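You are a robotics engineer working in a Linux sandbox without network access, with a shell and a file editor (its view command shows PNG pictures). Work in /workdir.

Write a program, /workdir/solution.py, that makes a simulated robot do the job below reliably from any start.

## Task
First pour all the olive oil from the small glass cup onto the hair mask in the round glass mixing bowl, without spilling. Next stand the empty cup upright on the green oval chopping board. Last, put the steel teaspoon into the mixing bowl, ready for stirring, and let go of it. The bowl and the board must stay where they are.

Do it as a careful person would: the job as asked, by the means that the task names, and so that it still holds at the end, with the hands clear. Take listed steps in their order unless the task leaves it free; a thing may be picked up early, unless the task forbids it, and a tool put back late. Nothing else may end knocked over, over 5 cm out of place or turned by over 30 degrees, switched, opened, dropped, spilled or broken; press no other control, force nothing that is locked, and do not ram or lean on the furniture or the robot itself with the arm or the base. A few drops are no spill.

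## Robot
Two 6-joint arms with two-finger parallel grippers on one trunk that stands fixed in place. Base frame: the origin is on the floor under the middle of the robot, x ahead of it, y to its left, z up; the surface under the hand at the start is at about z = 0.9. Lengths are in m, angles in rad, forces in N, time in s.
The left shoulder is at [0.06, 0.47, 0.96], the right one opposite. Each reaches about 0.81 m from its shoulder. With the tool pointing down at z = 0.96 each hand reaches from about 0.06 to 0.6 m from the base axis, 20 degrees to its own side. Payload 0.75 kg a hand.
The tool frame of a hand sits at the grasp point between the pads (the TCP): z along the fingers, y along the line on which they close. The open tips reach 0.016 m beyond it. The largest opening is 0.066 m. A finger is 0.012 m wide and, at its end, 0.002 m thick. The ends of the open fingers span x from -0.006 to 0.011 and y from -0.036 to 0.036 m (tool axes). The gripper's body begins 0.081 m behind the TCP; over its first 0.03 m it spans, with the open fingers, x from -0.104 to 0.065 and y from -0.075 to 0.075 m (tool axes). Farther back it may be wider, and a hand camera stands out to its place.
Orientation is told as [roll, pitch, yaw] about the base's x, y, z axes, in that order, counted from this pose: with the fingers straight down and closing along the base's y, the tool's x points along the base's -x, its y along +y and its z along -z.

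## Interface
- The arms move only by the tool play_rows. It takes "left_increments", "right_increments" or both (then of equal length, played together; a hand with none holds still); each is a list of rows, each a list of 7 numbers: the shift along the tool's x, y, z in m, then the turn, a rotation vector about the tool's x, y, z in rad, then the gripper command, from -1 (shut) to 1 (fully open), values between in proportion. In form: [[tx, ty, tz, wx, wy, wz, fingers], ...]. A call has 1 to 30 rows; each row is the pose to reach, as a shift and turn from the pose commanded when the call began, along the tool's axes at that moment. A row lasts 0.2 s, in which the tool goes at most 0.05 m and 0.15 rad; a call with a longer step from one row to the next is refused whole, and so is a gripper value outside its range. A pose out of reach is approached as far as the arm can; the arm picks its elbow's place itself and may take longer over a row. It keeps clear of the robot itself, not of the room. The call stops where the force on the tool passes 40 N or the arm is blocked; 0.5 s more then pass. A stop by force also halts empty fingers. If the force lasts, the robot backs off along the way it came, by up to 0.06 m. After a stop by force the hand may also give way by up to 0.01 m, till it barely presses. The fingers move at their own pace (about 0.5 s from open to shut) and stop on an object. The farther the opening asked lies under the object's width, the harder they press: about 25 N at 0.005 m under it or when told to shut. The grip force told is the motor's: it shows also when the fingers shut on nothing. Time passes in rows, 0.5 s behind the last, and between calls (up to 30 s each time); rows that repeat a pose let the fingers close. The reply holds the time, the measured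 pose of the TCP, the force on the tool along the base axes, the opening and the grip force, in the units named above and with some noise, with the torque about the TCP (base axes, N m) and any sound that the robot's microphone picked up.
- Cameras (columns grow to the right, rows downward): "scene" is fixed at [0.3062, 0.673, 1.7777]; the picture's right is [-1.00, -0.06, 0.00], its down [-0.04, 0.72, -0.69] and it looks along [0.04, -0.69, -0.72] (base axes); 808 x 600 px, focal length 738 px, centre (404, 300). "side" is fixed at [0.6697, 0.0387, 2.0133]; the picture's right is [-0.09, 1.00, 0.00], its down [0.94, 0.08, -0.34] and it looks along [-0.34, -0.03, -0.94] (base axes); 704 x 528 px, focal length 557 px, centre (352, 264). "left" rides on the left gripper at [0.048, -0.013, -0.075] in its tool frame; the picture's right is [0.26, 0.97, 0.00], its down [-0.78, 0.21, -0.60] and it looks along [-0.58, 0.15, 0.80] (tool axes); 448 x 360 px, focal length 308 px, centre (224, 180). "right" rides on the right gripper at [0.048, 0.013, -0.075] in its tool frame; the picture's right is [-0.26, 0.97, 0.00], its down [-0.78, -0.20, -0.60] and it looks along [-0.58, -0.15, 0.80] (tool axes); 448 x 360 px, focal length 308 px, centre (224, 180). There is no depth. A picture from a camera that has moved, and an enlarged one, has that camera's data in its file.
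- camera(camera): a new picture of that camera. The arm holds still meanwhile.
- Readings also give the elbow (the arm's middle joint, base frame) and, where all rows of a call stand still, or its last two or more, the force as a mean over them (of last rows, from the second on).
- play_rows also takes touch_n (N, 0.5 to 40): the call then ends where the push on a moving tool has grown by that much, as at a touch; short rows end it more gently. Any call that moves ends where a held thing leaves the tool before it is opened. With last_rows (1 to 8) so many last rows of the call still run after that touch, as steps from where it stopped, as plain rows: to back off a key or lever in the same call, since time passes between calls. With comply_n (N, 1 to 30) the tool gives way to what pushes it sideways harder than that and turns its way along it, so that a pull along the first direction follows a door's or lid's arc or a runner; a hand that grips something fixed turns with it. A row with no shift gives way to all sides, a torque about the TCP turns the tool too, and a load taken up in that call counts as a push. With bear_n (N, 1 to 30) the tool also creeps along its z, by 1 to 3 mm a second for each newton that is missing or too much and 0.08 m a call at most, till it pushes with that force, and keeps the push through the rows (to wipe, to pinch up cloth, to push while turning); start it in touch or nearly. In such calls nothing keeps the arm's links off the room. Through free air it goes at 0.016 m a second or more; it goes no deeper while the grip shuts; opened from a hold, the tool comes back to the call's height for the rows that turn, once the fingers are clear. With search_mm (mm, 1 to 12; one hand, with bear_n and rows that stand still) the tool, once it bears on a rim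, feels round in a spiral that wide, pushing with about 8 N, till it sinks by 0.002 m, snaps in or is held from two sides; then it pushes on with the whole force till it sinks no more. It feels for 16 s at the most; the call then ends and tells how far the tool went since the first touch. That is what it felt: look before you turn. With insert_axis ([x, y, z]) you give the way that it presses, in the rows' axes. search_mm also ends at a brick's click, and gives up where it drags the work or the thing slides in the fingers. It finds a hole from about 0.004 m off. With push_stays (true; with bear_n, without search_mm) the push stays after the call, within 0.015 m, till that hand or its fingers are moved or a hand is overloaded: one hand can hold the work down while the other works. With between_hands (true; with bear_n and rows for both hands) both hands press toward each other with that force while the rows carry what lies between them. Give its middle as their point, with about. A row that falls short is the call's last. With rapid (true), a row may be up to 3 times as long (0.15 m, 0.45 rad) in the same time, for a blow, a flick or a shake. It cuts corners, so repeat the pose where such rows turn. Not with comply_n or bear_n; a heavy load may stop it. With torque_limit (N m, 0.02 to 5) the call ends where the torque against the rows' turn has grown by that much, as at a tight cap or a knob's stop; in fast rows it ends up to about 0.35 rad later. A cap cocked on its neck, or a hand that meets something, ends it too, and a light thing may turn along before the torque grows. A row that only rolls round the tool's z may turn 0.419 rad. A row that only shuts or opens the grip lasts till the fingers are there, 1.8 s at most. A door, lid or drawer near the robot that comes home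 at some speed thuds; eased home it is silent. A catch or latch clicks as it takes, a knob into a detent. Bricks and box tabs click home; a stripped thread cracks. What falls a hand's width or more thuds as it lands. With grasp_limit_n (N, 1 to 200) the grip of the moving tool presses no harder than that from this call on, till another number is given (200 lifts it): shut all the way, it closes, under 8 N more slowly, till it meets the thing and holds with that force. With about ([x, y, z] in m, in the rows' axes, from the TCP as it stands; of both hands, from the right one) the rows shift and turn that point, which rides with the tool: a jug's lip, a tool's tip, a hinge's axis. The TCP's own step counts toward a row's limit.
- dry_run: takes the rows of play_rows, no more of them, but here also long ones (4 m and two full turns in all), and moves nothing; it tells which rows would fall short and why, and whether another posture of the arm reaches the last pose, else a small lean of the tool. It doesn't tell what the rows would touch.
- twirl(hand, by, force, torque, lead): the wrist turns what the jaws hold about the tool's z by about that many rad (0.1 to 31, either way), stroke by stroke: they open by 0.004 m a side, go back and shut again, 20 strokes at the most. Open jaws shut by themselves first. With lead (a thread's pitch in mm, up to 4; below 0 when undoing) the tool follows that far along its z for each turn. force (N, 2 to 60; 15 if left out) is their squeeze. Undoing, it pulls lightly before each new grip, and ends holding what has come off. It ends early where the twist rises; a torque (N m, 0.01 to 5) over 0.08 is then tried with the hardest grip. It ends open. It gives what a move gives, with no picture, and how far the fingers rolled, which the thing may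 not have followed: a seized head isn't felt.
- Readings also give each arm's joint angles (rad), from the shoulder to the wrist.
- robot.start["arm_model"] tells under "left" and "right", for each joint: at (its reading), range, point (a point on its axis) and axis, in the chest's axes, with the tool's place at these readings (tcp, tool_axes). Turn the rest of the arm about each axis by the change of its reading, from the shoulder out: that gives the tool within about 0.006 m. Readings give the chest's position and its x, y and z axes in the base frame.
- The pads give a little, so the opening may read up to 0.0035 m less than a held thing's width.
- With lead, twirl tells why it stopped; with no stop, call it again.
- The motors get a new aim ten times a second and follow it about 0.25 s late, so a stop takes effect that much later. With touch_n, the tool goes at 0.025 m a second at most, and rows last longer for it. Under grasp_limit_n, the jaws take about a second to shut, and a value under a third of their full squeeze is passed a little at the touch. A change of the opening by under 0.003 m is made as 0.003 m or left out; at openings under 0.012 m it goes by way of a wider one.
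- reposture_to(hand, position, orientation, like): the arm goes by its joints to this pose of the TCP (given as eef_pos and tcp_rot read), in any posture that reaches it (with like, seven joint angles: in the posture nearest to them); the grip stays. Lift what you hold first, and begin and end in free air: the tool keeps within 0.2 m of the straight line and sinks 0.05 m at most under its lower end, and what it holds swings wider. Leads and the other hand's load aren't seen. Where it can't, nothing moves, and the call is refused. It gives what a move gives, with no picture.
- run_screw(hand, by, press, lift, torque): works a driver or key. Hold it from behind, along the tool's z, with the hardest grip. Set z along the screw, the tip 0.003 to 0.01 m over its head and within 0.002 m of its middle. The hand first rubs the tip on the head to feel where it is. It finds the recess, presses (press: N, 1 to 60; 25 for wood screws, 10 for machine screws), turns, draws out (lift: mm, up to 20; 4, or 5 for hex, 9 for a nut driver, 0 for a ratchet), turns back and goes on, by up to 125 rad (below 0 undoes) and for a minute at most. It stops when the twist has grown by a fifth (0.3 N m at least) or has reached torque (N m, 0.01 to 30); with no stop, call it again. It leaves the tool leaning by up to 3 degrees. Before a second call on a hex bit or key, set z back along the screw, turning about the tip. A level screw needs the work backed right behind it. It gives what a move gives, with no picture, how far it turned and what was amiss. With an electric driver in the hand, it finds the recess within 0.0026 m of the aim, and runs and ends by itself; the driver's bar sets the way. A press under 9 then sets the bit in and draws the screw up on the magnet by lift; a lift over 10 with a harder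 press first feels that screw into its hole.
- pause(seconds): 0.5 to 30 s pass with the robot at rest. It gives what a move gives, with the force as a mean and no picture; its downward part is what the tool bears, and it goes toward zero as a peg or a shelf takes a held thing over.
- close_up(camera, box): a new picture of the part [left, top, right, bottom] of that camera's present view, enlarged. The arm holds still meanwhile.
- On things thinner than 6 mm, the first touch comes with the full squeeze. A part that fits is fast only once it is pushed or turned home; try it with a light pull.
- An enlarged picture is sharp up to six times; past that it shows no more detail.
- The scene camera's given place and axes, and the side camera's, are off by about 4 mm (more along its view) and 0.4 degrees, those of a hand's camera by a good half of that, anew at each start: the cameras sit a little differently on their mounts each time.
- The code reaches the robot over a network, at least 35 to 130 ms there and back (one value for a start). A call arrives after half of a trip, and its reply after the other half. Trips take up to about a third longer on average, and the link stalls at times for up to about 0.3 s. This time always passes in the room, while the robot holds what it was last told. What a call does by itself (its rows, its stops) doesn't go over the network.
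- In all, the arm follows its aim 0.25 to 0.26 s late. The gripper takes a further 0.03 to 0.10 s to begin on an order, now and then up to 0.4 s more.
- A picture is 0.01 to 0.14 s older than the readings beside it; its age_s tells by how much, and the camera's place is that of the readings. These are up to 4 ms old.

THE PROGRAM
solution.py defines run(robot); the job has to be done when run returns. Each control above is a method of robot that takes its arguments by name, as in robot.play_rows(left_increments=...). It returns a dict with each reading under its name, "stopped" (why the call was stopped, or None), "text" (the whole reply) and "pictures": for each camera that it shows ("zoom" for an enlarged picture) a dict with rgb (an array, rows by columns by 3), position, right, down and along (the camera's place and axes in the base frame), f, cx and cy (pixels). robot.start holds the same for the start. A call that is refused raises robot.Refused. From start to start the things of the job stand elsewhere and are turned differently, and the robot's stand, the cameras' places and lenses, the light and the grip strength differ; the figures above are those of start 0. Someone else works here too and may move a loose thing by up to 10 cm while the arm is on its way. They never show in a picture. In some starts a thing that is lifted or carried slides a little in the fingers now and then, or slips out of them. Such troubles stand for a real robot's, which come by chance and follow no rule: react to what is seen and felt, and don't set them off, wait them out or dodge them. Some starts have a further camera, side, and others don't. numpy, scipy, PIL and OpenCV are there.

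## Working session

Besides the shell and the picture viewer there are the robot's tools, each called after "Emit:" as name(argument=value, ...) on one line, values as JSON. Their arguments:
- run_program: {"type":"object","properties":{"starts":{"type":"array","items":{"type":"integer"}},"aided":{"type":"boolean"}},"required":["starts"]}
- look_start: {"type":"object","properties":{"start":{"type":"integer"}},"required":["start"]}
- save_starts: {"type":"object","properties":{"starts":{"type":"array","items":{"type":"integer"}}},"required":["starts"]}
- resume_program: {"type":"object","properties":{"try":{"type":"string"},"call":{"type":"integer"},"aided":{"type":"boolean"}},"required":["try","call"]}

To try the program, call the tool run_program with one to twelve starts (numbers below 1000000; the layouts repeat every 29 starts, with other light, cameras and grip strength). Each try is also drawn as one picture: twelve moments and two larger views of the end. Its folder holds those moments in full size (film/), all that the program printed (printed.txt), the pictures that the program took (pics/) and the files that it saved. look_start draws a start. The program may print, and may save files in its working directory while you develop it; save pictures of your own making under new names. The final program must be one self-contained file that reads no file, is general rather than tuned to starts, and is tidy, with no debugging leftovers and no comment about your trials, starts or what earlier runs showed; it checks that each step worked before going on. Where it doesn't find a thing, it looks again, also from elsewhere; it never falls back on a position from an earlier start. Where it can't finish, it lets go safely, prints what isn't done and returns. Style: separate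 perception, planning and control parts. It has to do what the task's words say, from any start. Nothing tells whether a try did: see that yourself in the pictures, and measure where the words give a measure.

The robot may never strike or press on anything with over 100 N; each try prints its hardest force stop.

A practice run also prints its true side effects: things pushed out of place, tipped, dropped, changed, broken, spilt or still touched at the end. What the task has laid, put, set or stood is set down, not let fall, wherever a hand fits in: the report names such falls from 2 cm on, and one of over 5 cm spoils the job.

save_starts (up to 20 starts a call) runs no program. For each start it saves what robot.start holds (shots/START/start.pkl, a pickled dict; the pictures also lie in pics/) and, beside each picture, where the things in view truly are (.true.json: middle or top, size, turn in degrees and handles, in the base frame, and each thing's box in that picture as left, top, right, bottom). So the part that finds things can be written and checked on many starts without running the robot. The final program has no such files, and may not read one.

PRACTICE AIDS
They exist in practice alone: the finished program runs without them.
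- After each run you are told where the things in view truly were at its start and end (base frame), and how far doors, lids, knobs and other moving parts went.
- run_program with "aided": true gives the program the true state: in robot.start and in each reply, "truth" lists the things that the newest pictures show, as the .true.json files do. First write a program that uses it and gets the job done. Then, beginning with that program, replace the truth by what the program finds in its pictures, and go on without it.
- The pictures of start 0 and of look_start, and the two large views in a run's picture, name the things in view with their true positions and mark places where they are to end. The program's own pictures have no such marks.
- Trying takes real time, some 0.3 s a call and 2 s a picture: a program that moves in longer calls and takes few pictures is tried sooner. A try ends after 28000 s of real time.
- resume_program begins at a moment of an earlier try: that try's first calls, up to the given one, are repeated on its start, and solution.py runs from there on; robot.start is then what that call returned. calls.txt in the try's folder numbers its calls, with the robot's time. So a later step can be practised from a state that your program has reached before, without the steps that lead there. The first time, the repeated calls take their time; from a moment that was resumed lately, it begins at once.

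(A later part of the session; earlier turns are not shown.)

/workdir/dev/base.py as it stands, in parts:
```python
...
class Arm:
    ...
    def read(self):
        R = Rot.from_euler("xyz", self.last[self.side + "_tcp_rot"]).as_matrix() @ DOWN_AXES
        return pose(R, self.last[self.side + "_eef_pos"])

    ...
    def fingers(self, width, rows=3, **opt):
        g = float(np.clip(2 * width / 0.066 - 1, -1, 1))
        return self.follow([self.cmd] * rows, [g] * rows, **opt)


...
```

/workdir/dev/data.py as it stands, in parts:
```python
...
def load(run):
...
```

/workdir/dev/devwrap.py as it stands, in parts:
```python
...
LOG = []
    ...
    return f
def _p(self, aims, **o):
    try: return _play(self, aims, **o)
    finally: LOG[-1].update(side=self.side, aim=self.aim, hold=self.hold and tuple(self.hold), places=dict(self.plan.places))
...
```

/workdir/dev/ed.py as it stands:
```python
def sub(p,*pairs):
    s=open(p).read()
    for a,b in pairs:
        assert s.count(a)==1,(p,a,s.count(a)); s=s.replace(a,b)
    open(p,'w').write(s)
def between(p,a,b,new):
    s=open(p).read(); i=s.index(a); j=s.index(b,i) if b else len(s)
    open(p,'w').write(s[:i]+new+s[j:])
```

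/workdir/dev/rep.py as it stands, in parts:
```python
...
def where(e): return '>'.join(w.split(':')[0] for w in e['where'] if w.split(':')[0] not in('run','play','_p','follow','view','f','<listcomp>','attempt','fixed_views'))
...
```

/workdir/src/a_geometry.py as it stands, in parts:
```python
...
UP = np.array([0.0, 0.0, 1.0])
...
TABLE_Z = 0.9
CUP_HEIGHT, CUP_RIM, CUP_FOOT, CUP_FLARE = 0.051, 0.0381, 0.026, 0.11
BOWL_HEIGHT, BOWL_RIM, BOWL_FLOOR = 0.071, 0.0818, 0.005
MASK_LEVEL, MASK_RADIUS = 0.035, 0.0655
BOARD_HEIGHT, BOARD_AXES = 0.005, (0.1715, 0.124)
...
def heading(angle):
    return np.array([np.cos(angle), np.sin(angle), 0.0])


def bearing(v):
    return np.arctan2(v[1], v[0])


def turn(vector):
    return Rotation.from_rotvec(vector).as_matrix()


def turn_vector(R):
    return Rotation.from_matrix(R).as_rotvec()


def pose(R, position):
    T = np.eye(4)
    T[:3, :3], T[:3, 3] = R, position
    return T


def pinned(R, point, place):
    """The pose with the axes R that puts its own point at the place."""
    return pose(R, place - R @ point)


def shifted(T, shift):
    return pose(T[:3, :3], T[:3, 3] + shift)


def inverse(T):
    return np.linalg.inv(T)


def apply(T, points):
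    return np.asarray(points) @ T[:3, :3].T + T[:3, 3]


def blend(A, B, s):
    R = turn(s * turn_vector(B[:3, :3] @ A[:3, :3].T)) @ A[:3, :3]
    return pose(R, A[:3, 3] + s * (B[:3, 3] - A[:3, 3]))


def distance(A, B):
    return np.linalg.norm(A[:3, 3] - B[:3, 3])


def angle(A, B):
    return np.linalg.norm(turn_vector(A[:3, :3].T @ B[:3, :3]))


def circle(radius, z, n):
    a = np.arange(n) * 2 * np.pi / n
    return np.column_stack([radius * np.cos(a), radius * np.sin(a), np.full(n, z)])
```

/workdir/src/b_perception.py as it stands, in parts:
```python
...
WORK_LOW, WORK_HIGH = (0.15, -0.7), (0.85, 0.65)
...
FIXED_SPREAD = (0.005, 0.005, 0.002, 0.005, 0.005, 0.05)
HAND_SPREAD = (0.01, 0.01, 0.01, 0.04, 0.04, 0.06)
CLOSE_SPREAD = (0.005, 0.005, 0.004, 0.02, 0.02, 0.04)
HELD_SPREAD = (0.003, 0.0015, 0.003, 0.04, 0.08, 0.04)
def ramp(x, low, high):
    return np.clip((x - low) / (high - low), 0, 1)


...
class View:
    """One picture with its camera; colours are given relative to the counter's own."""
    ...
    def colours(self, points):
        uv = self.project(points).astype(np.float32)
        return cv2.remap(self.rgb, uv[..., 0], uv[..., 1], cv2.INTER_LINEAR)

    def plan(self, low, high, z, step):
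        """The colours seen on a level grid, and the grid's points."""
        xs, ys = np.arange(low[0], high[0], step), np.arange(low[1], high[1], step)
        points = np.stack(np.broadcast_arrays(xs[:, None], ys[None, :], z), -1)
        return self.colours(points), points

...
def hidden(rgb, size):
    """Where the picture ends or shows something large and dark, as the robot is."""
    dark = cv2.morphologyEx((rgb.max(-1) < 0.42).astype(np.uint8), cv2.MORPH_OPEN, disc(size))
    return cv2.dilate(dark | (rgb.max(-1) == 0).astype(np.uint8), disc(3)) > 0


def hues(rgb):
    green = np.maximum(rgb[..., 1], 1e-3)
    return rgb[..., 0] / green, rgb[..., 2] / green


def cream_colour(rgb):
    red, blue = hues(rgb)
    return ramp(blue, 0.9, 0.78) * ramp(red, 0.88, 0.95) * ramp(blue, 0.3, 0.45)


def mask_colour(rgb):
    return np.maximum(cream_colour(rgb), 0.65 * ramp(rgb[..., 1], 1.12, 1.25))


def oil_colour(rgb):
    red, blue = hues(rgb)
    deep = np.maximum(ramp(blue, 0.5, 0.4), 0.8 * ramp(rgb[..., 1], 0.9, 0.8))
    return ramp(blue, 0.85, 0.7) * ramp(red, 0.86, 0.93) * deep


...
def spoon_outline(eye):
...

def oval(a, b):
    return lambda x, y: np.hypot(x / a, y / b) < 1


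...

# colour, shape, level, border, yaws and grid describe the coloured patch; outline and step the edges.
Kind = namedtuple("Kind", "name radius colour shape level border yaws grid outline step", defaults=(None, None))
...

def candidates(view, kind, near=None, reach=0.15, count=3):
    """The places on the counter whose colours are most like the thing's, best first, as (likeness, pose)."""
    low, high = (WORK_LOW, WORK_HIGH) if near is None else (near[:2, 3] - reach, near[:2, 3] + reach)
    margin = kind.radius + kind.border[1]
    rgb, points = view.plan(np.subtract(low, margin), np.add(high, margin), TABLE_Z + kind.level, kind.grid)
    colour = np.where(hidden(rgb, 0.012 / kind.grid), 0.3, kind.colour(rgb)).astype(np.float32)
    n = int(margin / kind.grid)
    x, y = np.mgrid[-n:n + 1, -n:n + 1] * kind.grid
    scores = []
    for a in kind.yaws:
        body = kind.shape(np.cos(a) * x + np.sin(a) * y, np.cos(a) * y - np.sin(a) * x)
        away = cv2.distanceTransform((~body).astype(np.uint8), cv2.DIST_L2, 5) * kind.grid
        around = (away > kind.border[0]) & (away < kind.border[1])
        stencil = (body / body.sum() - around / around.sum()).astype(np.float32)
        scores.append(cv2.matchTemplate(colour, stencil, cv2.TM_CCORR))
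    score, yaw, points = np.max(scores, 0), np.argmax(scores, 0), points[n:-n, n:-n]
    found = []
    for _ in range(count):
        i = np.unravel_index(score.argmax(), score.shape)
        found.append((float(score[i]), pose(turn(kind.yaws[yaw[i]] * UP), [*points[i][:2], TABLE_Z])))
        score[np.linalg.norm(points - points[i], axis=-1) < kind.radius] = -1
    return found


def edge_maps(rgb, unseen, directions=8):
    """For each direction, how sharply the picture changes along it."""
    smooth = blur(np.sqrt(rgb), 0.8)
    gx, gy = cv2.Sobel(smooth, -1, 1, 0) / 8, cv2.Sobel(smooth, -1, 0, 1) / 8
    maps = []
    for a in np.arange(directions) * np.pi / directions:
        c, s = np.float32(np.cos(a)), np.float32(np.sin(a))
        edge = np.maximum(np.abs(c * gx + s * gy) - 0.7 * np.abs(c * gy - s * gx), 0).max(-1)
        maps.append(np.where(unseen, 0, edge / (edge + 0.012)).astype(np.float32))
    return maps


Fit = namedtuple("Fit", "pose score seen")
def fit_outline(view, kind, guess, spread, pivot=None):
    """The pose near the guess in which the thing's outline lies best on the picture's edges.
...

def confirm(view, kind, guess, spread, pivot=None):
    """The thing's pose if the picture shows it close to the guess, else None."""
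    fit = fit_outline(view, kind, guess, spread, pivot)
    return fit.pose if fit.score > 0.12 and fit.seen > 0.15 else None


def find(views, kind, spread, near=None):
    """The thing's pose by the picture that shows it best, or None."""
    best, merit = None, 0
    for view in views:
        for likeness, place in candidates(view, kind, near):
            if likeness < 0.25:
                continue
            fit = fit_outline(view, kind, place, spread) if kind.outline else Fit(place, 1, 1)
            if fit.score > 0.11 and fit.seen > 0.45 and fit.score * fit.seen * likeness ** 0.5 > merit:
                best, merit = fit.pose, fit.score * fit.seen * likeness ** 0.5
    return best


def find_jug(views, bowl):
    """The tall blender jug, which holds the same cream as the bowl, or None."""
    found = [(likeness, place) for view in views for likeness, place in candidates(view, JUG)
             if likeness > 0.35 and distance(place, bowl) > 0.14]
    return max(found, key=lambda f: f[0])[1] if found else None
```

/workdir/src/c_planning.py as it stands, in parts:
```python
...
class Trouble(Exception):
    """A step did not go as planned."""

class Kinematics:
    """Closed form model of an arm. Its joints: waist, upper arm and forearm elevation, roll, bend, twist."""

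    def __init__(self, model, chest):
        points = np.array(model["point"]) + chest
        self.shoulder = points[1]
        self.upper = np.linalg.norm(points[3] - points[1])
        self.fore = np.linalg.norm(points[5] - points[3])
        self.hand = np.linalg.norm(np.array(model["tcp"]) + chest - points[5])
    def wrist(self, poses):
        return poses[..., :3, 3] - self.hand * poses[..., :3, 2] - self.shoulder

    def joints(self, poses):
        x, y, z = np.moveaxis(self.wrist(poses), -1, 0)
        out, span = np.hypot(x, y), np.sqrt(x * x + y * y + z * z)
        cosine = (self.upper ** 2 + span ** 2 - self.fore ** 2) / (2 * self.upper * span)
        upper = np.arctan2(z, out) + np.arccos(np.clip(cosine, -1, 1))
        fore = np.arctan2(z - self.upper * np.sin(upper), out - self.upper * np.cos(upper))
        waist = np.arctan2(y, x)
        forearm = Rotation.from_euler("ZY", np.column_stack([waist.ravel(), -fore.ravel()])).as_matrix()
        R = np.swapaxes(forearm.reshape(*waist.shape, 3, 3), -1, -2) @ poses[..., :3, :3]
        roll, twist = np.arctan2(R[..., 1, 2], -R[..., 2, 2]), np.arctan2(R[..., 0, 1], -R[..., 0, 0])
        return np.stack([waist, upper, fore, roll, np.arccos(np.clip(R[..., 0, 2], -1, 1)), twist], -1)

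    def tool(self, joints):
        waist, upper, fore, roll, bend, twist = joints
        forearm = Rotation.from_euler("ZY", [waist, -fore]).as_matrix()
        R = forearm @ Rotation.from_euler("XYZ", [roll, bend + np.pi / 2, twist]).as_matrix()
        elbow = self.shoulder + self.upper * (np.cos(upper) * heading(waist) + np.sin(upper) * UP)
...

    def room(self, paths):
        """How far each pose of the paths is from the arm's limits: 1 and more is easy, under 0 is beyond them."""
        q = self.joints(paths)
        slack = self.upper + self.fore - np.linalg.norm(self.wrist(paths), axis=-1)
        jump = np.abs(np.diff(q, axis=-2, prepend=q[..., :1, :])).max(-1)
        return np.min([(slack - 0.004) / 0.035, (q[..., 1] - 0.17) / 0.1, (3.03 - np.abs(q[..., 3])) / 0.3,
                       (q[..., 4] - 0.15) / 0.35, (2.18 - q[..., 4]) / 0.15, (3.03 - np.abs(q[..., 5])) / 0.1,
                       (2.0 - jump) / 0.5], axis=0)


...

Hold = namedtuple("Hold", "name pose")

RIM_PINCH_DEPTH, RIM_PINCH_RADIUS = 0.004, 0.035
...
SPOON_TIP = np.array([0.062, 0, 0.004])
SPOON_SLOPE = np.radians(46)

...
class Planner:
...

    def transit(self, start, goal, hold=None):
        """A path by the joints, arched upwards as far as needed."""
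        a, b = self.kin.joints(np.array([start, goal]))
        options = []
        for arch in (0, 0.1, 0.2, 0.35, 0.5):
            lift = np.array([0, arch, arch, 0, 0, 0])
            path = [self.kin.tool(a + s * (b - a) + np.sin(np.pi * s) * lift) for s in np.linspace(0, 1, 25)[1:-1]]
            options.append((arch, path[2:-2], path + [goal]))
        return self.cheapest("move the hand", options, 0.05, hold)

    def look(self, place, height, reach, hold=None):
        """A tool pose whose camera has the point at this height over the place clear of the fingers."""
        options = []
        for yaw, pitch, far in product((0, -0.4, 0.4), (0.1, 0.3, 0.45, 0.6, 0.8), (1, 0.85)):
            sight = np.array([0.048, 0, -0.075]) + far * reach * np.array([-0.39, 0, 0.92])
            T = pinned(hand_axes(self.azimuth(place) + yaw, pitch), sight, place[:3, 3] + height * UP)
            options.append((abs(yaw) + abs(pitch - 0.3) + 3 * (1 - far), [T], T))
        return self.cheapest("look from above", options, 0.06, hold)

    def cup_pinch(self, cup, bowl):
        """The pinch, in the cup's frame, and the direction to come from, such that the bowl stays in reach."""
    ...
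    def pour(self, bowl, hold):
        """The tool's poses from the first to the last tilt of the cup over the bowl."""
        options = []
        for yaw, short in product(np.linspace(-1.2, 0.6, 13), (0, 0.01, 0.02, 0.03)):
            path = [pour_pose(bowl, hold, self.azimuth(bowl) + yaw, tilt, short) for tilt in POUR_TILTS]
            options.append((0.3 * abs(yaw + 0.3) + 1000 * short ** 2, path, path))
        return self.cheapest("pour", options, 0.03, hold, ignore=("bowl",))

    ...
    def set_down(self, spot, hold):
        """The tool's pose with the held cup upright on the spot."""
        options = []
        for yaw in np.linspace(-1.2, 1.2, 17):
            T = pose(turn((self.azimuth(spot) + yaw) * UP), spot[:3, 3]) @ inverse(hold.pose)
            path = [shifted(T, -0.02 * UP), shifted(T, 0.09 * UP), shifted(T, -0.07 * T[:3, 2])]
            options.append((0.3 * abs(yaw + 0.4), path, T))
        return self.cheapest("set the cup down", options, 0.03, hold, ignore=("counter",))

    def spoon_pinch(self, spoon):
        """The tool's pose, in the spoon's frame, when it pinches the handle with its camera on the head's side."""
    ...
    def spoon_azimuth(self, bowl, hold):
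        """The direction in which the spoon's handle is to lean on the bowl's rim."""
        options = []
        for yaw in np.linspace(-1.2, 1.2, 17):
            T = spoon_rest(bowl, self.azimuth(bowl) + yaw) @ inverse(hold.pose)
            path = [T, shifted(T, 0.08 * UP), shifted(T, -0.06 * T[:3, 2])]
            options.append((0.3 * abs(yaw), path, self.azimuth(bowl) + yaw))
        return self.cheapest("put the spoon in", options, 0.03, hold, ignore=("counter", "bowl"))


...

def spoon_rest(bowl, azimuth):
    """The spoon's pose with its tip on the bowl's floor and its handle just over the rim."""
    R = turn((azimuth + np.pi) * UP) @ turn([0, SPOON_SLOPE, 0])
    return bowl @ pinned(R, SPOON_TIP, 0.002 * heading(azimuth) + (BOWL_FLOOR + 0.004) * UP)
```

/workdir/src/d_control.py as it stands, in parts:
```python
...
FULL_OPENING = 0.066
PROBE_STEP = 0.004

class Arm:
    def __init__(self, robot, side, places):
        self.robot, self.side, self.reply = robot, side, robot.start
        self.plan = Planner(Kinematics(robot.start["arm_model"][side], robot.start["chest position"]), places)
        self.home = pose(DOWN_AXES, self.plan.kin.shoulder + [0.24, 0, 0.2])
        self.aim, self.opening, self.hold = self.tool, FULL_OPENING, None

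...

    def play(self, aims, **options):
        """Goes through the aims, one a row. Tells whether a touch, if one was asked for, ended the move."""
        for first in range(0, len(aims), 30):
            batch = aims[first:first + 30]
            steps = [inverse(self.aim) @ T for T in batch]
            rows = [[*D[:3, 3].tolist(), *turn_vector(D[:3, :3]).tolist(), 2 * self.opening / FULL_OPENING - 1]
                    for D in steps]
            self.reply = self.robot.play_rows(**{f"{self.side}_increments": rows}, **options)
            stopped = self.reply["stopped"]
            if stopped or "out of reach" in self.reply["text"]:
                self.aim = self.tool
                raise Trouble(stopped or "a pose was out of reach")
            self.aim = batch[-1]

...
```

View /workdir/dev/t.png

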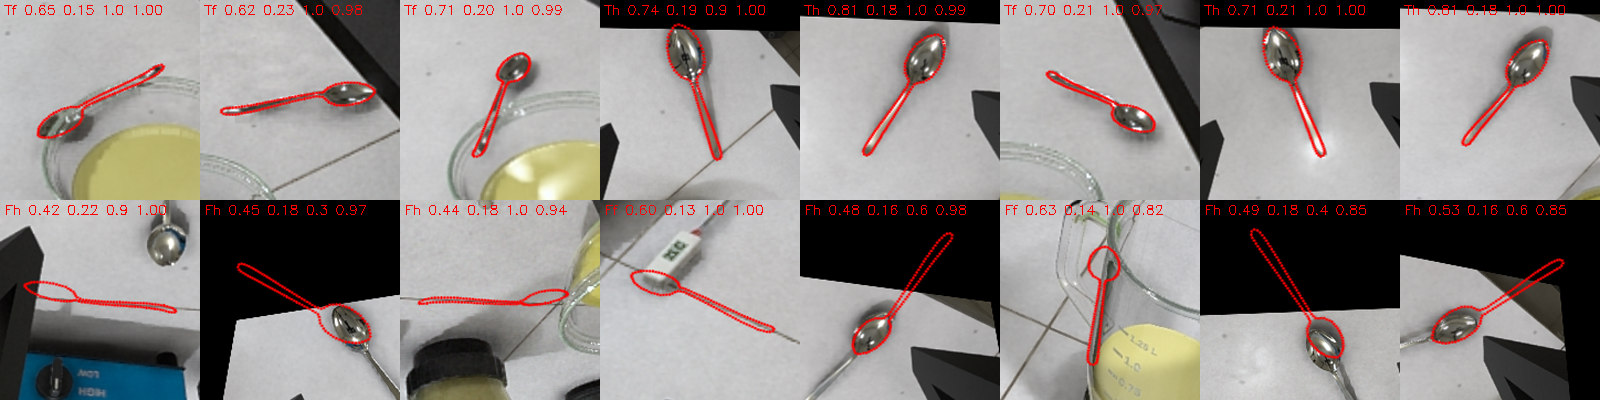

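```bash
cd /workdir; python3 - <<'E'
exec(open('dev/ed.py').read())
P='src/b_perception.py'
between(P,'def cream_colour','def oil_colour','''def mask_colour(rgb):
    """The mask's pale yellow, or the glare on it."""
    red, blue = hues(rgb)
    yellow = ramp(blue, 0.9, 0.78) * ramp(red, 0.88, 0.95)
    return np.maximum(yellow, 0.65 * ramp(rgb[..., 1], 1.12, 1.25))


''')
sub(P,('''def oval(a, b):''','''def handle_outline(eye):
    points, tangents = spoon_outline(eye)
    return points[points[:, 0] < 0.005], tangents[points[:, 0] < 0.005]


def oval(a, b):'''))
between(P,'# colour, shape, level','def candidates','''# A thing shows as a patch of a colour and shape at a level over the counter, searched for on a grid,
# and as an outline, fitted with step metres a pixel.
Patch = namedtuple("Patch", "colour shape radius level border yaws grid")
Kind = namedtuple("Kind", "name patch outline step")
CUP = Kind("cup", Patch(oil_colour, oval(0.028, 0.028), 0.04, 0.014, (0.006, 0.02), 1, 0.003), cup_outline, 0.0007)
BOWL = Kind("bowl", Patch(mask_colour, oval(0.064, 0.064), 0.085, MASK_LEVEL, (0.006, 0.02), 1, 0.004),
            bowl_outline, 0.0012)
SPOON = Kind("spoon", Patch(steel_colour, spoon_shape, 0.072, 0.007, (0.005, 0.018), 72, 0.0015), spoon_outline, 0.0007)
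BOARD = Kind("board", Patch(board_colour, oval(*BOARD_AXES), 0.172, BOARD_HEIGHT, (0.005, 0.04), 24, 0.005), None, None)
JUG = Kind("jug", Patch(mask_colour, oval(0.052, 0.052), 0.065, 0.068, (0.008, 0.02), 1, 0.004), None, None)
EMPTY_CUP = CUP._replace(patch=None)
HANDLE = SPOON._replace(patch=None, outline=handle_outline)


''')
between(P,'def candidates','def edge_maps','''def candidates(view, patch, near=None, reach=0.15, count=3):
    """The places on the counter whose colours are most like the patch, as (likeness, pose)."""
    low, high = (WORK_LOW, WORK_HIGH) if near is None else (near[:2, 3] - reach, near[:2, 3] + reach)
    margin = patch.radius + patch.border[1]
    rgb, points = view.plan(np.subtract(low, margin), np.add(high, margin), TABLE_Z + patch.level, patch.grid)
    colour = np.where(hidden(rgb, 0.012 / patch.grid), 0.3, patch.colour(rgb)).astype(np.float32)
    n = int(margin / patch.grid)
    x, y = np.mgrid[-n:n + 1, -n:n + 1] * patch.grid
    yaws, scores = np.arange(patch.yaws) * 2 * np.pi / patch.yaws, []
    for a in yaws:
        body = patch.shape(np.cos(a) * x + np.sin(a) * y, np.cos(a) * y - np.sin(a) * x)
        away = cv2.distanceTransform((~body).astype(np.uint8), cv2.DIST_L2, 5) * patch.grid
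        around = (away > patch.border[0]) & (away < patch.border[1])
        stencil = (body / body.sum() - around / around.sum()).astype(np.float32)
        scores.append(cv2.matchTemplate(colour, stencil, cv2.TM_CCORR))
    score, yaw, points = np.max(scores, 0), yaws[np.argmax(scores, 0)], points[n:-n, n:-n]
    found = []
    for _ in range(count):
        i = np.unravel_index(score.argmax(), score.shape)
        found.append((float(score[i]), pose(turn(yaw[i] * UP), [*points[i][:2], TABLE_Z])))
        score[np.linalg.norm(points - points[i], axis=-1) < patch.radius] = -1
    return found


''')
between(P,'def confirm',None,'''def confirm(view, kind, guess, spread, pivot=None):
    """The thing's pose if the picture shows it close to the guess, else None."""
    fit = fit_outline(view, kind, guess, spread, pivot)
    return fit.pose if fit.score > 0.125 and fit.seen > 0.15 else None


Sighting = namedtuple("Sighting", "merit pose")


def find(view, kind, spread, near=None):
    """The best supported sighting of the thing, or None. Clear glass is found only near a given place."""
    if kind.patch:
        guesses = [(likeness, place) for likeness, place in candidates(view, kind.patch, near) if likeness > 0.25]
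    else:
        guesses = [(0.5, shifted(near, [x, y, 0])) for x, y in product(np.linspace(-0.07, 0.07, 5), repeat=2)]
        spread = (0.015, 0.015, *spread[2:])
    sightings = []
    for likeness, place in guesses:
        fit = fit_outline(view, kind, place, spread) if kind.outline else Fit(place, 1, 1)
        merit = likeness * fit.score * min(fit.seen / 0.7, 1)
        if fit.score > 0.12 and merit > (0.1 if kind is SPOON else 0.06):
            sightings.append(Sighting(merit, fit.pose))
    return max(sightings, key=lambda s: s.merit, default=None)


def find_jug(views, others):
    """The tall blender jug, which holds the same yellow as the other things given, or None."""
    found = [Sighting(*c) for view in views for c in candidates(view, JUG.patch, count=4)]
    found = [s for s in found if s.merit > 0.35 and all(distance(s.pose, other) > 0.13 for other in others)]
    return max(found, key=lambda s: s.merit).pose if found else None


def oil_share(view, cup):
    """How much of the cup's floor shows the colour of oil."""
    rgb = view.colours(apply(cup, np.array([circle(r, 0.006, 24) for r in (0.005, 0.01, 0.015, 0.02)])))
    shown = rgb.max(-1) > 0
    return float(oil_colour(rgb)[shown].sum() / max(shown.sum(), 1))


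''')
P='src/a_geometry.py'
sub(P,('''def circle(''','''def upright(T, height=0.0, yaw=None):
    """The pose set level about its point at this height."""
    yaw = bearing(T[:3, 0]) if yaw is None else yaw
    return pinned(turn(yaw * UP), height * UP, apply(T, height * UP))


def circle('''))
P='src/c_planning.py'
sub(P,('0.002 * heading(azimuth) + (BOWL_FLOOR + 0.004) * UP','(BOWL_FLOOR + 0.005) * UP'),
('(0, 0.01, 0.02, 0.03))','np.linspace(0, 0.04, 5))'),
('''    def look(self, place, height, reach, hold=None):
        """A tool pose whose camera has the point at this height over the place clear of the fingers."""''','''    def look(self, place, name, hold):
        """A tool pose whose camera has the named thing at the place in view, clear of the fingers."""
        height, reach = LOOKS[name]'''),
('''Hold = namedtuple("Hold", "name pose")
''','''# The height of a thing's point to look at, and the camera's distance from it.
LOOKS = {"bowl": (0.06, 0.28), "cup": (0.04, 0.22), "spoon": (0, 0.26), "board": (0, 0.34)}

Hold = namedtuple("Hold", "name pose")
'''),
('path = [shifted(T, -0.02 * UP), shifted(T, 0.09 * UP), shifted(T, -0.07 * T[:3, 2])]','path = [shifted(T, -0.02 * UP), shifted(T, 0.09 * UP)]'),
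('path = [T, shifted(T, 0.08 * UP), shifted(T, -0.06 * T[:3, 2])]','path = [T, over_bowl(T, self.azimuth(bowl) + yaw, 0.04), over_bowl(T, self.azimuth(bowl) + yaw, 0.1)]'),
('''def spoon_rest(''','''def over_bowl(rest, azimuth, height):
    """A pose on the spoon's way down into the bowl, which leads away from the rim."""
    return shifted(rest, height * (UP - 0.3 * heading(azimuth)))


def spoon_rest('''))
P='src/d_control.py'
between(P,'    def play(',None,'''    def play(self, aims):
        """Goes through the aims, one a row, and notices when it is stopped or loses its load."""
        for first in range(0, len(aims), 30):
            batch, grip = aims[first:first + 30], 2 * self.opening / FULL_OPENING - 1
            steps = [inverse(self.aim) @ T for T in batch]
            rows = [[*D[:3, 3].tolist(), *turn_vector(D[:3, :3]).tolist(), grip] for D in steps]
            try:
                self.reply = self.robot.play_rows(**{f"{self.side}_increments": rows})
            except self.robot.Refused as refusal:
                raise Trouble(f"a move was refused: {refusal}") from refusal
            halted = self.reply["stopped"] or "out of reach" in self.reply["text"]
            self.aim = self.tool if halted else batch[-1]
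            if self.hold and (self.width < THINNEST_HOLD or "left the tool" in (self.reply["stopped"] or "")):
                name, self.hold = self.hold.name, None
                self.plan.places[name] = pose(np.eye(3), [*self.tool[:2, 3], TABLE_Z])
                raise Trouble(f"the {name} slipped out of the fingers")
            if halted:
                raise Trouble(self.reply["stopped"] or "a pose was out of reach")

    def follow(self, path, speed=0.1, rate=0.5, keep_lag=True):
        """Follows the poses, starting and ending gently."""
        lag, twist = self.aim[:3, 3] - self.tool[:3, 3], self.aim[:3, :3] @ self.tool[:3, :3].T
        if keep_lag and np.linalg.norm(lag) < 0.04:
            path = [pose(twist @ T[:3, :3], T[:3, 3] + lag) for T in path]
        path = [self.aim, *path]
        times = np.cumsum([0] + [max(distance(A, B) / speed, angle(A, B) / rate, 1e-6) for A, B in zip(path, path[1:])])
        s = np.linspace(0, 1, int(times[-1] * 1.5 / ROW_TIME) + 2)[1:]
        marks = np.interp(s * s * (3 - 2 * s) * times[-1], times, np.arange(len(path)))
        legs = np.minimum(marks.astype(int), len(path) - 2)
        self.play([blend(path[i], path[i + 1], mark - i) for i, mark in zip(legs, marks)])

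    def reach(self, goal, speed=0.08, tolerance=0.002, tries=4):
        """Goes straight to the goal and corrects until the readings agree with it."""
        for _ in range(tries):
            if distance(self.tool, goal) < tolerance and angle(self.tool, goal) < 0.025:
                break
            self.follow([goal], speed)

    def rise(self, height):
        self.reach(self.plan.above(self.tool, height), 0.06, 0.008, 2)

    def travel(self, goal):
        self.follow(self.plan.transit(self.tool, goal, self.hold), 0.12 if self.hold else 0.2, 0.7, keep_lag=False)

    def carry(self, goal):
        self.follow(self.plan.carry(self.tool, goal, self.hold))

    def touch_down(self, free, depth):
        """Sinks by free, then in small steps until the hand stays behind; it then rests there lightly."""
        self.follow([shifted(self.tool, -free * UP)], 0.04)
        lags = [self.aim[2, 3] - self.tool[2, 3]]
        for _ in range(int(depth / PROBE_STEP)):
            self.play([shifted(self.aim, -PROBE_STEP * share * UP) for share in (0.5, 1)])
            lags.append(self.aim[2, 3] - self.tool[2, 3])
            if len(lags) > 2 and lags[-2] - lags[-1] > 0.8 * PROBE_STEP:
                self.play([shifted(self.aim, (lags[-3] - lags[-1]) * UP)])
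                return
        raise Trouble("no support was felt under the hand")

    def grasp(self, hold, widest):
        self.opening = 0
        self.play([self.aim] * 5)
        if not THINNEST_HOLD < self.width < widest:
            raise Trouble(f"the fingers did not close on the {hold.name} as they should")
        self.hold, self.pickup = hold, self.tool

    def release(self, opening):
        if self.hold:
            self.plan.places[self.hold.name] = self.tool @ self.hold.pose
        self.hold, self.opening = None, opening
        self.play([self.aim] * 5)


''')
sub(P,('PROBE_STEP = 0.004','THINNEST_HOLD = 0.001\nPROBE_STEP = 0.0035\nROW_TIME = 0.2'),('self.aim, self.opening, self.hold = self.tool, FULL_OPENING, None','self.aim, self.opening = self.tool, FULL_OPENING\n        self.hold = self.pickup = None'))
sub('src/c_planning.py',('''    def transit(self''','''    def above(self, start, height):
        """The pose this much higher, drawn towards the shoulder where the arm would be too short for it."""
        poses = [shifted(start, height * UP - draw * heading(self.azimuth(start))) for draw in np.linspace(0, 0.08, 9)]
        return next((T for T in poses if self.kin.slack(T) > 0.02), poses[-1])

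    def transit(self'''),
('''    def joints(self, poses):''','''    def slack(self, poses):
        return self.upper + self.fore - np.linalg.norm(self.wrist(poses), axis=-1)

    def joints(self, poses):'''),
('''        q = self.joints(paths)
        slack = self.upper + self.fore - np.linalg.norm(self.wrist(paths), axis=-1)
''','''        q, slack = self.joints(paths), self.slack(paths)
'''))
E
cat > src/e_task.py <<'E'
# ======================================================================================
# The job
# ======================================================================================

TRIES = 5
CUP_OPENING, SPOON_OPENING = 0.036, 0.032


class Job:
    def __init__(self, robot):
        self.robot, self.places, self.sightings = robot, {}, {}
        self.left, self.right = Arm(robot, "left", self.places), Arm(robot, "right", self.places)
        self.cameras = [name for name in ("scene", "side") if name in robot.start["pictures"]]
        self.tipped = False

    # ---- Looking

    def fixed_views(self):
        return {name: View(self.robot.camera(camera=name)["pictures"][name]) for name in self.cameras}

    def survey(self, *kinds):
        """Updates the places of those things that the fixed cameras show."""
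        views = self.fixed_views()
        for kind in kinds:
            found = {camera: find(view, kind, FIXED_SPREAD) for camera, view in views.items()}
            found = {camera: sighting for camera, sighting in found.items() if sighting}
            if found:
                self.sightings[kind.name] = {camera: sighting.pose for camera, sighting in found.items()}
                self.places[kind.name] = max(found.values(), key=lambda s: s.merit).pose
        if "jug" not in self.places and "bowl" in self.places:
            jug = find_jug(views.values(), [self.places[name] for name in ("bowl", "cup") if name in self.places])
            if jug is not None:
                self.places["jug"] = jug

    def bowl_shift(self):
        """How far the bowl has been moved since the last survey, each fixed camera compared with itself."""
        before, views, shifts = self.sightings.get("bowl", {}), self.fixed_views(), []
        for camera, place in before.items():
            stayed = fit_outline(views[camera], BOWL, place, FIXED_SPREAD)
            shifts.append((stayed.score * stayed.seen + 0.02, stayed.pose[:3, 3] - place[:3, 3]))
            sighting = find(views[camera], BOWL, FIXED_SPREAD, place)
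            if sighting:
                moved = fit_outline(views[camera], BOWL, sighting.pose, FIXED_SPREAD)
                shifts.append((moved.score * moved.seen, moved.pose[:3, 3] - place[:3, 3]))
        shift = max(shifts, key=lambda s: s[0])[1] * [1, 1, 0] if shifts else np.zeros(3)
        if np.linalg.norm(shift) < 0.012:
            return None
        self.sightings["bowl"] = {camera: shifted(place, shift) for camera, place in before.items()}
        self.places["bowl"] = shifted(self.places["bowl"], shift)
        return shift

    def spots(self, arm, kind):
        """Where to look for a thing: where it was, where the fixed cameras see it now, then all over the counter."""
        if kind.name in self.places:
            yield self.places[kind.name]
        if kind.patch:
            if not arm.hold:
                arm.travel(arm.home)
            self.survey(kind)
            if kind.name in self.places:
                yield self.places[kind.name]
        side = np.sign(arm.home[1, 3])
        for y, x in product((0.2, 0.05, 0.35, -0.1, 0.5), (0.38, 0.52)):
            yield pose(np.eye(3), [x, side * y, TABLE_Z])

    def look_at(self, arm, kind, spot):
        """The pose of the thing near the spot as the hand's camera shows it, or None."""
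        spot = pose(np.eye(3), [*spot[:2, 3], TABLE_Z])
        try:
            goal = arm.plan.look(spot, kind.name, arm.hold)
        except Trouble:
            return None
        arm.opening = arm.opening if arm.hold else FULL_OPENING
        arm.travel(goal)
        view = arm.view()
        sighting = find(view, kind, HAND_SPREAD, spot)
        if not sighting and kind is CUP:
            sighting = find(view, EMPTY_CUP, HAND_SPREAD, spot)
        return sighting.pose if sighting else None

    def sight(self, arm, kind):
        """The thing's pose, measured by the hand's camera with the thing in the middle of its view."""
        for spot in self.spots(arm, kind):
            place = self.look_at(arm, kind, spot)
            if place is not None and distance(place, spot) > 0.05:
                place = self.look_at(arm, kind, place)
            if place is not None:
                self.places[kind.name] = place
                return place
        raise Missing(f"the {kind.name} was not found")

    def recheck(self, arm, kind, guess, spread, pivot=None):
        place = confirm(arm.view(), kind, guess, spread, pivot)
        if place is None:
            raise Trouble(f"the {kind.name} is not where it was expected")
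        return place

    # ---- The cup

    def take_cup(self):
        arm = self.left
        cup = self.sight(arm, EMPTY_CUP if self.tipped else CUP)
        pinch, azimuth = arm.plan.cup_pinch(cup, self.places["bowl"])
        cup = upright(cup, CUP_HEIGHT, azimuth)
        backward = 0.2 * UP - (cup @ pinch)[:3, 2]
        arm.opening = CUP_OPENING
        arm.travel(shifted(cup @ pinch, 0.09 * backward))
        for back, spread in ((0.05, HAND_SPREAD), (0, CLOSE_SPREAD)):
            arm.reach(shifted(cup @ pinch, back * backward), 0.05, 0.003)
            cup = self.recheck(arm, CUP, cup, (*spread[:3], 0.02, 0.02, 0.001))
        arm.reach(cup @ pinch, 0.03)
        arm.grasp(Hold("cup", inverse(pinch)), 0.014)
        arm.rise(0.04)
        self.check_cup()

    def check_cup(self):
        arm = self.left
        view = arm.view()
        fit_outline(view, CUP, arm.tool @ arm.hold.pose, HELD_SPREAD, arm.tool)
        return view

    def tip_cup(self, bowl):
        arm = self.left
        for _ in range(TRIES):
            path = arm.plan.pour(bowl, arm.hold)
            arm.carry(path[0])
            arm.reach(path[0], 0.05, 0.006, 2)
            shift = self.bowl_shift()
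            if shift is None:
                break
            bowl = shifted(bowl, shift)
        else:
            raise Trouble("the bowl does not stay in one place")
        self.check_cup()
        for first in range(1, len(path), 3):
            arm.follow(path[first:first + 3], rate=0.3)
        self.tipped = True
        self.robot.pause(seconds=6)
        arm.rise(0.025)
        arm.follow([shifted(T, 0.01 * UP) for T in path[-2:len(path) // 3:-1]])

    def bring_cup_over_board(self):
        arm = self.left
        rest = arm.plan.set_down(shifted(self.places["board"], BOARD_HEIGHT * UP), arm.hold)
        if distance(arm.tool, rest) > 0.08:
            arm.carry(shifted(rest, 0.06 * UP))
        arm.reach(shifted(rest, 0.04 * UP), 0.05, 0.006, 2)

    def pour_oil(self):
        arm = self.left
        self.survey(BOWL, BOARD, *([] if self.tipped else [CUP]))
        if "board" not in self.places:
            self.sight(arm, BOARD)
        if not arm.hold:
            self.bowl_for_pouring = upright(self.sight(arm, BOWL), BOWL_HEIGHT)
            self.take_cup()
        for _ in range(3):
            if self.tipped and oil_share(self.check_cup(), arm.tool @ arm.hold.pose) < 0.15:
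                return
            self.tip_cup(self.bowl_for_pouring)
            self.survey(BOARD)
            self.bring_cup_over_board()
        raise Missing("oil stays in the cup")

    def stand_cup(self):
        arm = self.left
        if not arm.hold:
            self.take_cup()
        self.bring_cup_over_board()
        arm.touch_down(0.016, 0.06)
        arm.release(CUP_OPENING)
        arm.rise(0.06)
        cup = self.sight(arm, EMPTY_CUP)
        arm.travel(arm.home)
        self.survey(BOARD)
        x, y, _ = apply(inverse(self.places["board"]), apply(cup, CUP_HEIGHT * UP))
        if cup[2, 2] < np.cos(0.25) or not oval(0.075, 0.065)(x, y):
            raise Trouble("the cup does not stand in the middle of the board")

    # ---- The spoon

    def take_spoon(self):
        arm = self.right
        spoon = upright(self.sight(arm, SPOON))
        pinch = arm.plan.spoon_pinch(spoon)
        arm.travel(shifted(spoon @ pinch, 0.11 * UP + 0.06 * spoon[:3, 0]))
        spoon = upright(self.recheck(arm, SPOON, spoon, HAND_SPREAD))
        arm.opening = SPOON_OPENING
        arm.follow([shifted(spoon @ pinch, 0.07 * UP)], 0.08)
        arm.reach(shifted(spoon @ pinch, 0.035 * UP), 0.05, 0.004)
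        spoon = upright(self.recheck(arm, SPOON, spoon, CLOSE_SPREAD))
        arm.reach(shifted(spoon @ pinch, 0.024 * UP), 0.03, 0.003, 2)
        arm.touch_down(0.013, 0.035)
        self.recheck(arm, SPOON, spoon, CLOSE_SPREAD)
        arm.grasp(Hold("spoon", inverse(pinch)), 0.012)
        arm.view()
        arm.rise(0.08)

    def put_spoon(self):
        arm = self.right
        self.survey(BOWL, *([] if arm.hold else [SPOON]))
        bowl = upright(self.sight(arm, BOWL), BOWL_HEIGHT, 0)
        if not arm.hold:
            self.take_spoon()
        azimuth = arm.plan.spoon_azimuth(bowl, arm.hold)
        rest = spoon_rest(bowl, azimuth) @ inverse(arm.hold.pose)
        arm.travel(over_bowl(rest, azimuth, 0.1))
        if self.bowl_shift() is not None:
            raise Trouble("the bowl has been moved")
        arm.reach(over_bowl(rest, azimuth, 0.04), 0.05, 0.004, 3)
        bowl = blend(bowl, upright(self.recheck(arm, BOWL, bowl, CLOSE_SPREAD), BOWL_HEIGHT, 0), 0.5)
        arm.reach(spoon_rest(bowl, azimuth) @ inverse(arm.hold.pose), 0.03, 0.003, 2)
        arm.view()
        arm.release(0.024)
        arm.rise(0.07)
        self.check_spoon(azimuth)
        arm.travel(arm.home)

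    def check_spoon(self, azimuth):
        arm = self.right
        arm.opening = FULL_OPENING
        arm.travel(arm.plan.look(shifted(self.places["bowl"], 0.04 * heading(azimuth)), "bowl", None))
        leaning = spoon_rest(upright(self.places["bowl"], BOWL_HEIGHT, 0), azimuth, SPOON_LEAN)
        self.recheck(arm, HANDLE, leaning, (0.008, 0.008, 0.005, 0.08, 0.08, 0.12))

    # ---- Going on and giving up

    def step_back(self, arm):
        """Frees an empty hand from whatever it is at, and lifts the hand."""
        try:
            if not arm.hold and arm.opening < SPOON_OPENING:
                arm.release(SPOON_OPENING)
            if arm.tool[2, 3] < TABLE_Z + 0.13:
                arm.rise(0.07)
        except Trouble:
            pass

    def attempt(self, step, arm):
        """Does the step, beginning anew after a mishap. Gives None, or the reason why it stays undone."""
        for _ in range(TRIES):
            try:
                return step()
            except Missing as missing:
                return missing
            except Trouble as trouble:
                reason = trouble
                self.step_back(arm)
        return reason

    def put_back(self, arm):
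        """Sets a held thing down where it was taken, and takes the hand away."""
        if arm.hold:
            arm.carry(shifted(arm.pickup, 0.04 * UP))
            arm.touch_down(0.016, 0.08)
            arm.release(CUP_OPENING)
            arm.rise(0.07)
        if distance(arm.tool, arm.home) > 0.04:
            arm.travel(arm.home)


def run(robot):
    job = Job(robot)
    steps = [("pour the oil onto the hair mask", job.pour_oil, job.left),
             ("stand the cup on the board", job.stand_cup, job.left),
             ("put the teaspoon into the bowl", job.put_spoon, job.right)]
    for arm in (job.right, job.left):
        job.attempt(lambda: job.put_back(arm), arm)
    for number, (_, step, arm) in enumerate(steps):
        reason = job.attempt(step, arm)
        if reason:
            job.attempt(lambda: job.put_back(arm), arm)
            print(f"Not done ({reason}): " + "; ".join(name for name, _, _ in steps[number:]))
            return
    print("Done: the oil is poured, the cup stands on the board, the teaspoon is in the bowl.")
E
python3 - <<'E'
exec(open('/workdir/dev/ed.py').read())
sub('/workdir/src/c_planning.py',('''class Kinematics:''','''class Missing(Trouble):
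    """Trying the step again would not help."""


class Kinematics:'''),('def spoon_rest(bowl, azimuth):','def spoon_rest(bowl, azimuth, slope=SPOON_SLOPE):'),('turn([0, SPOON_SLOPE, 0])','turn([0, slope, 0])'),('SPOON_SLOPE = np.radians(46)','SPOON_SLOPE, SPOON_LEAN = np.radians([46, 40])'))
sub('/workdir/dev/devwrap.py',('def _p(self, aims, **o):','_oil = oil_share\ndef oil_share(view, cup):\n    x = _oil(view, cup); LOG[-1]["notes"].append("oil %.2f" % x); return x\ndef _p(self, aims, **o):'))
E
dev/build.sh dev
```

```text
1043 solution.py
```

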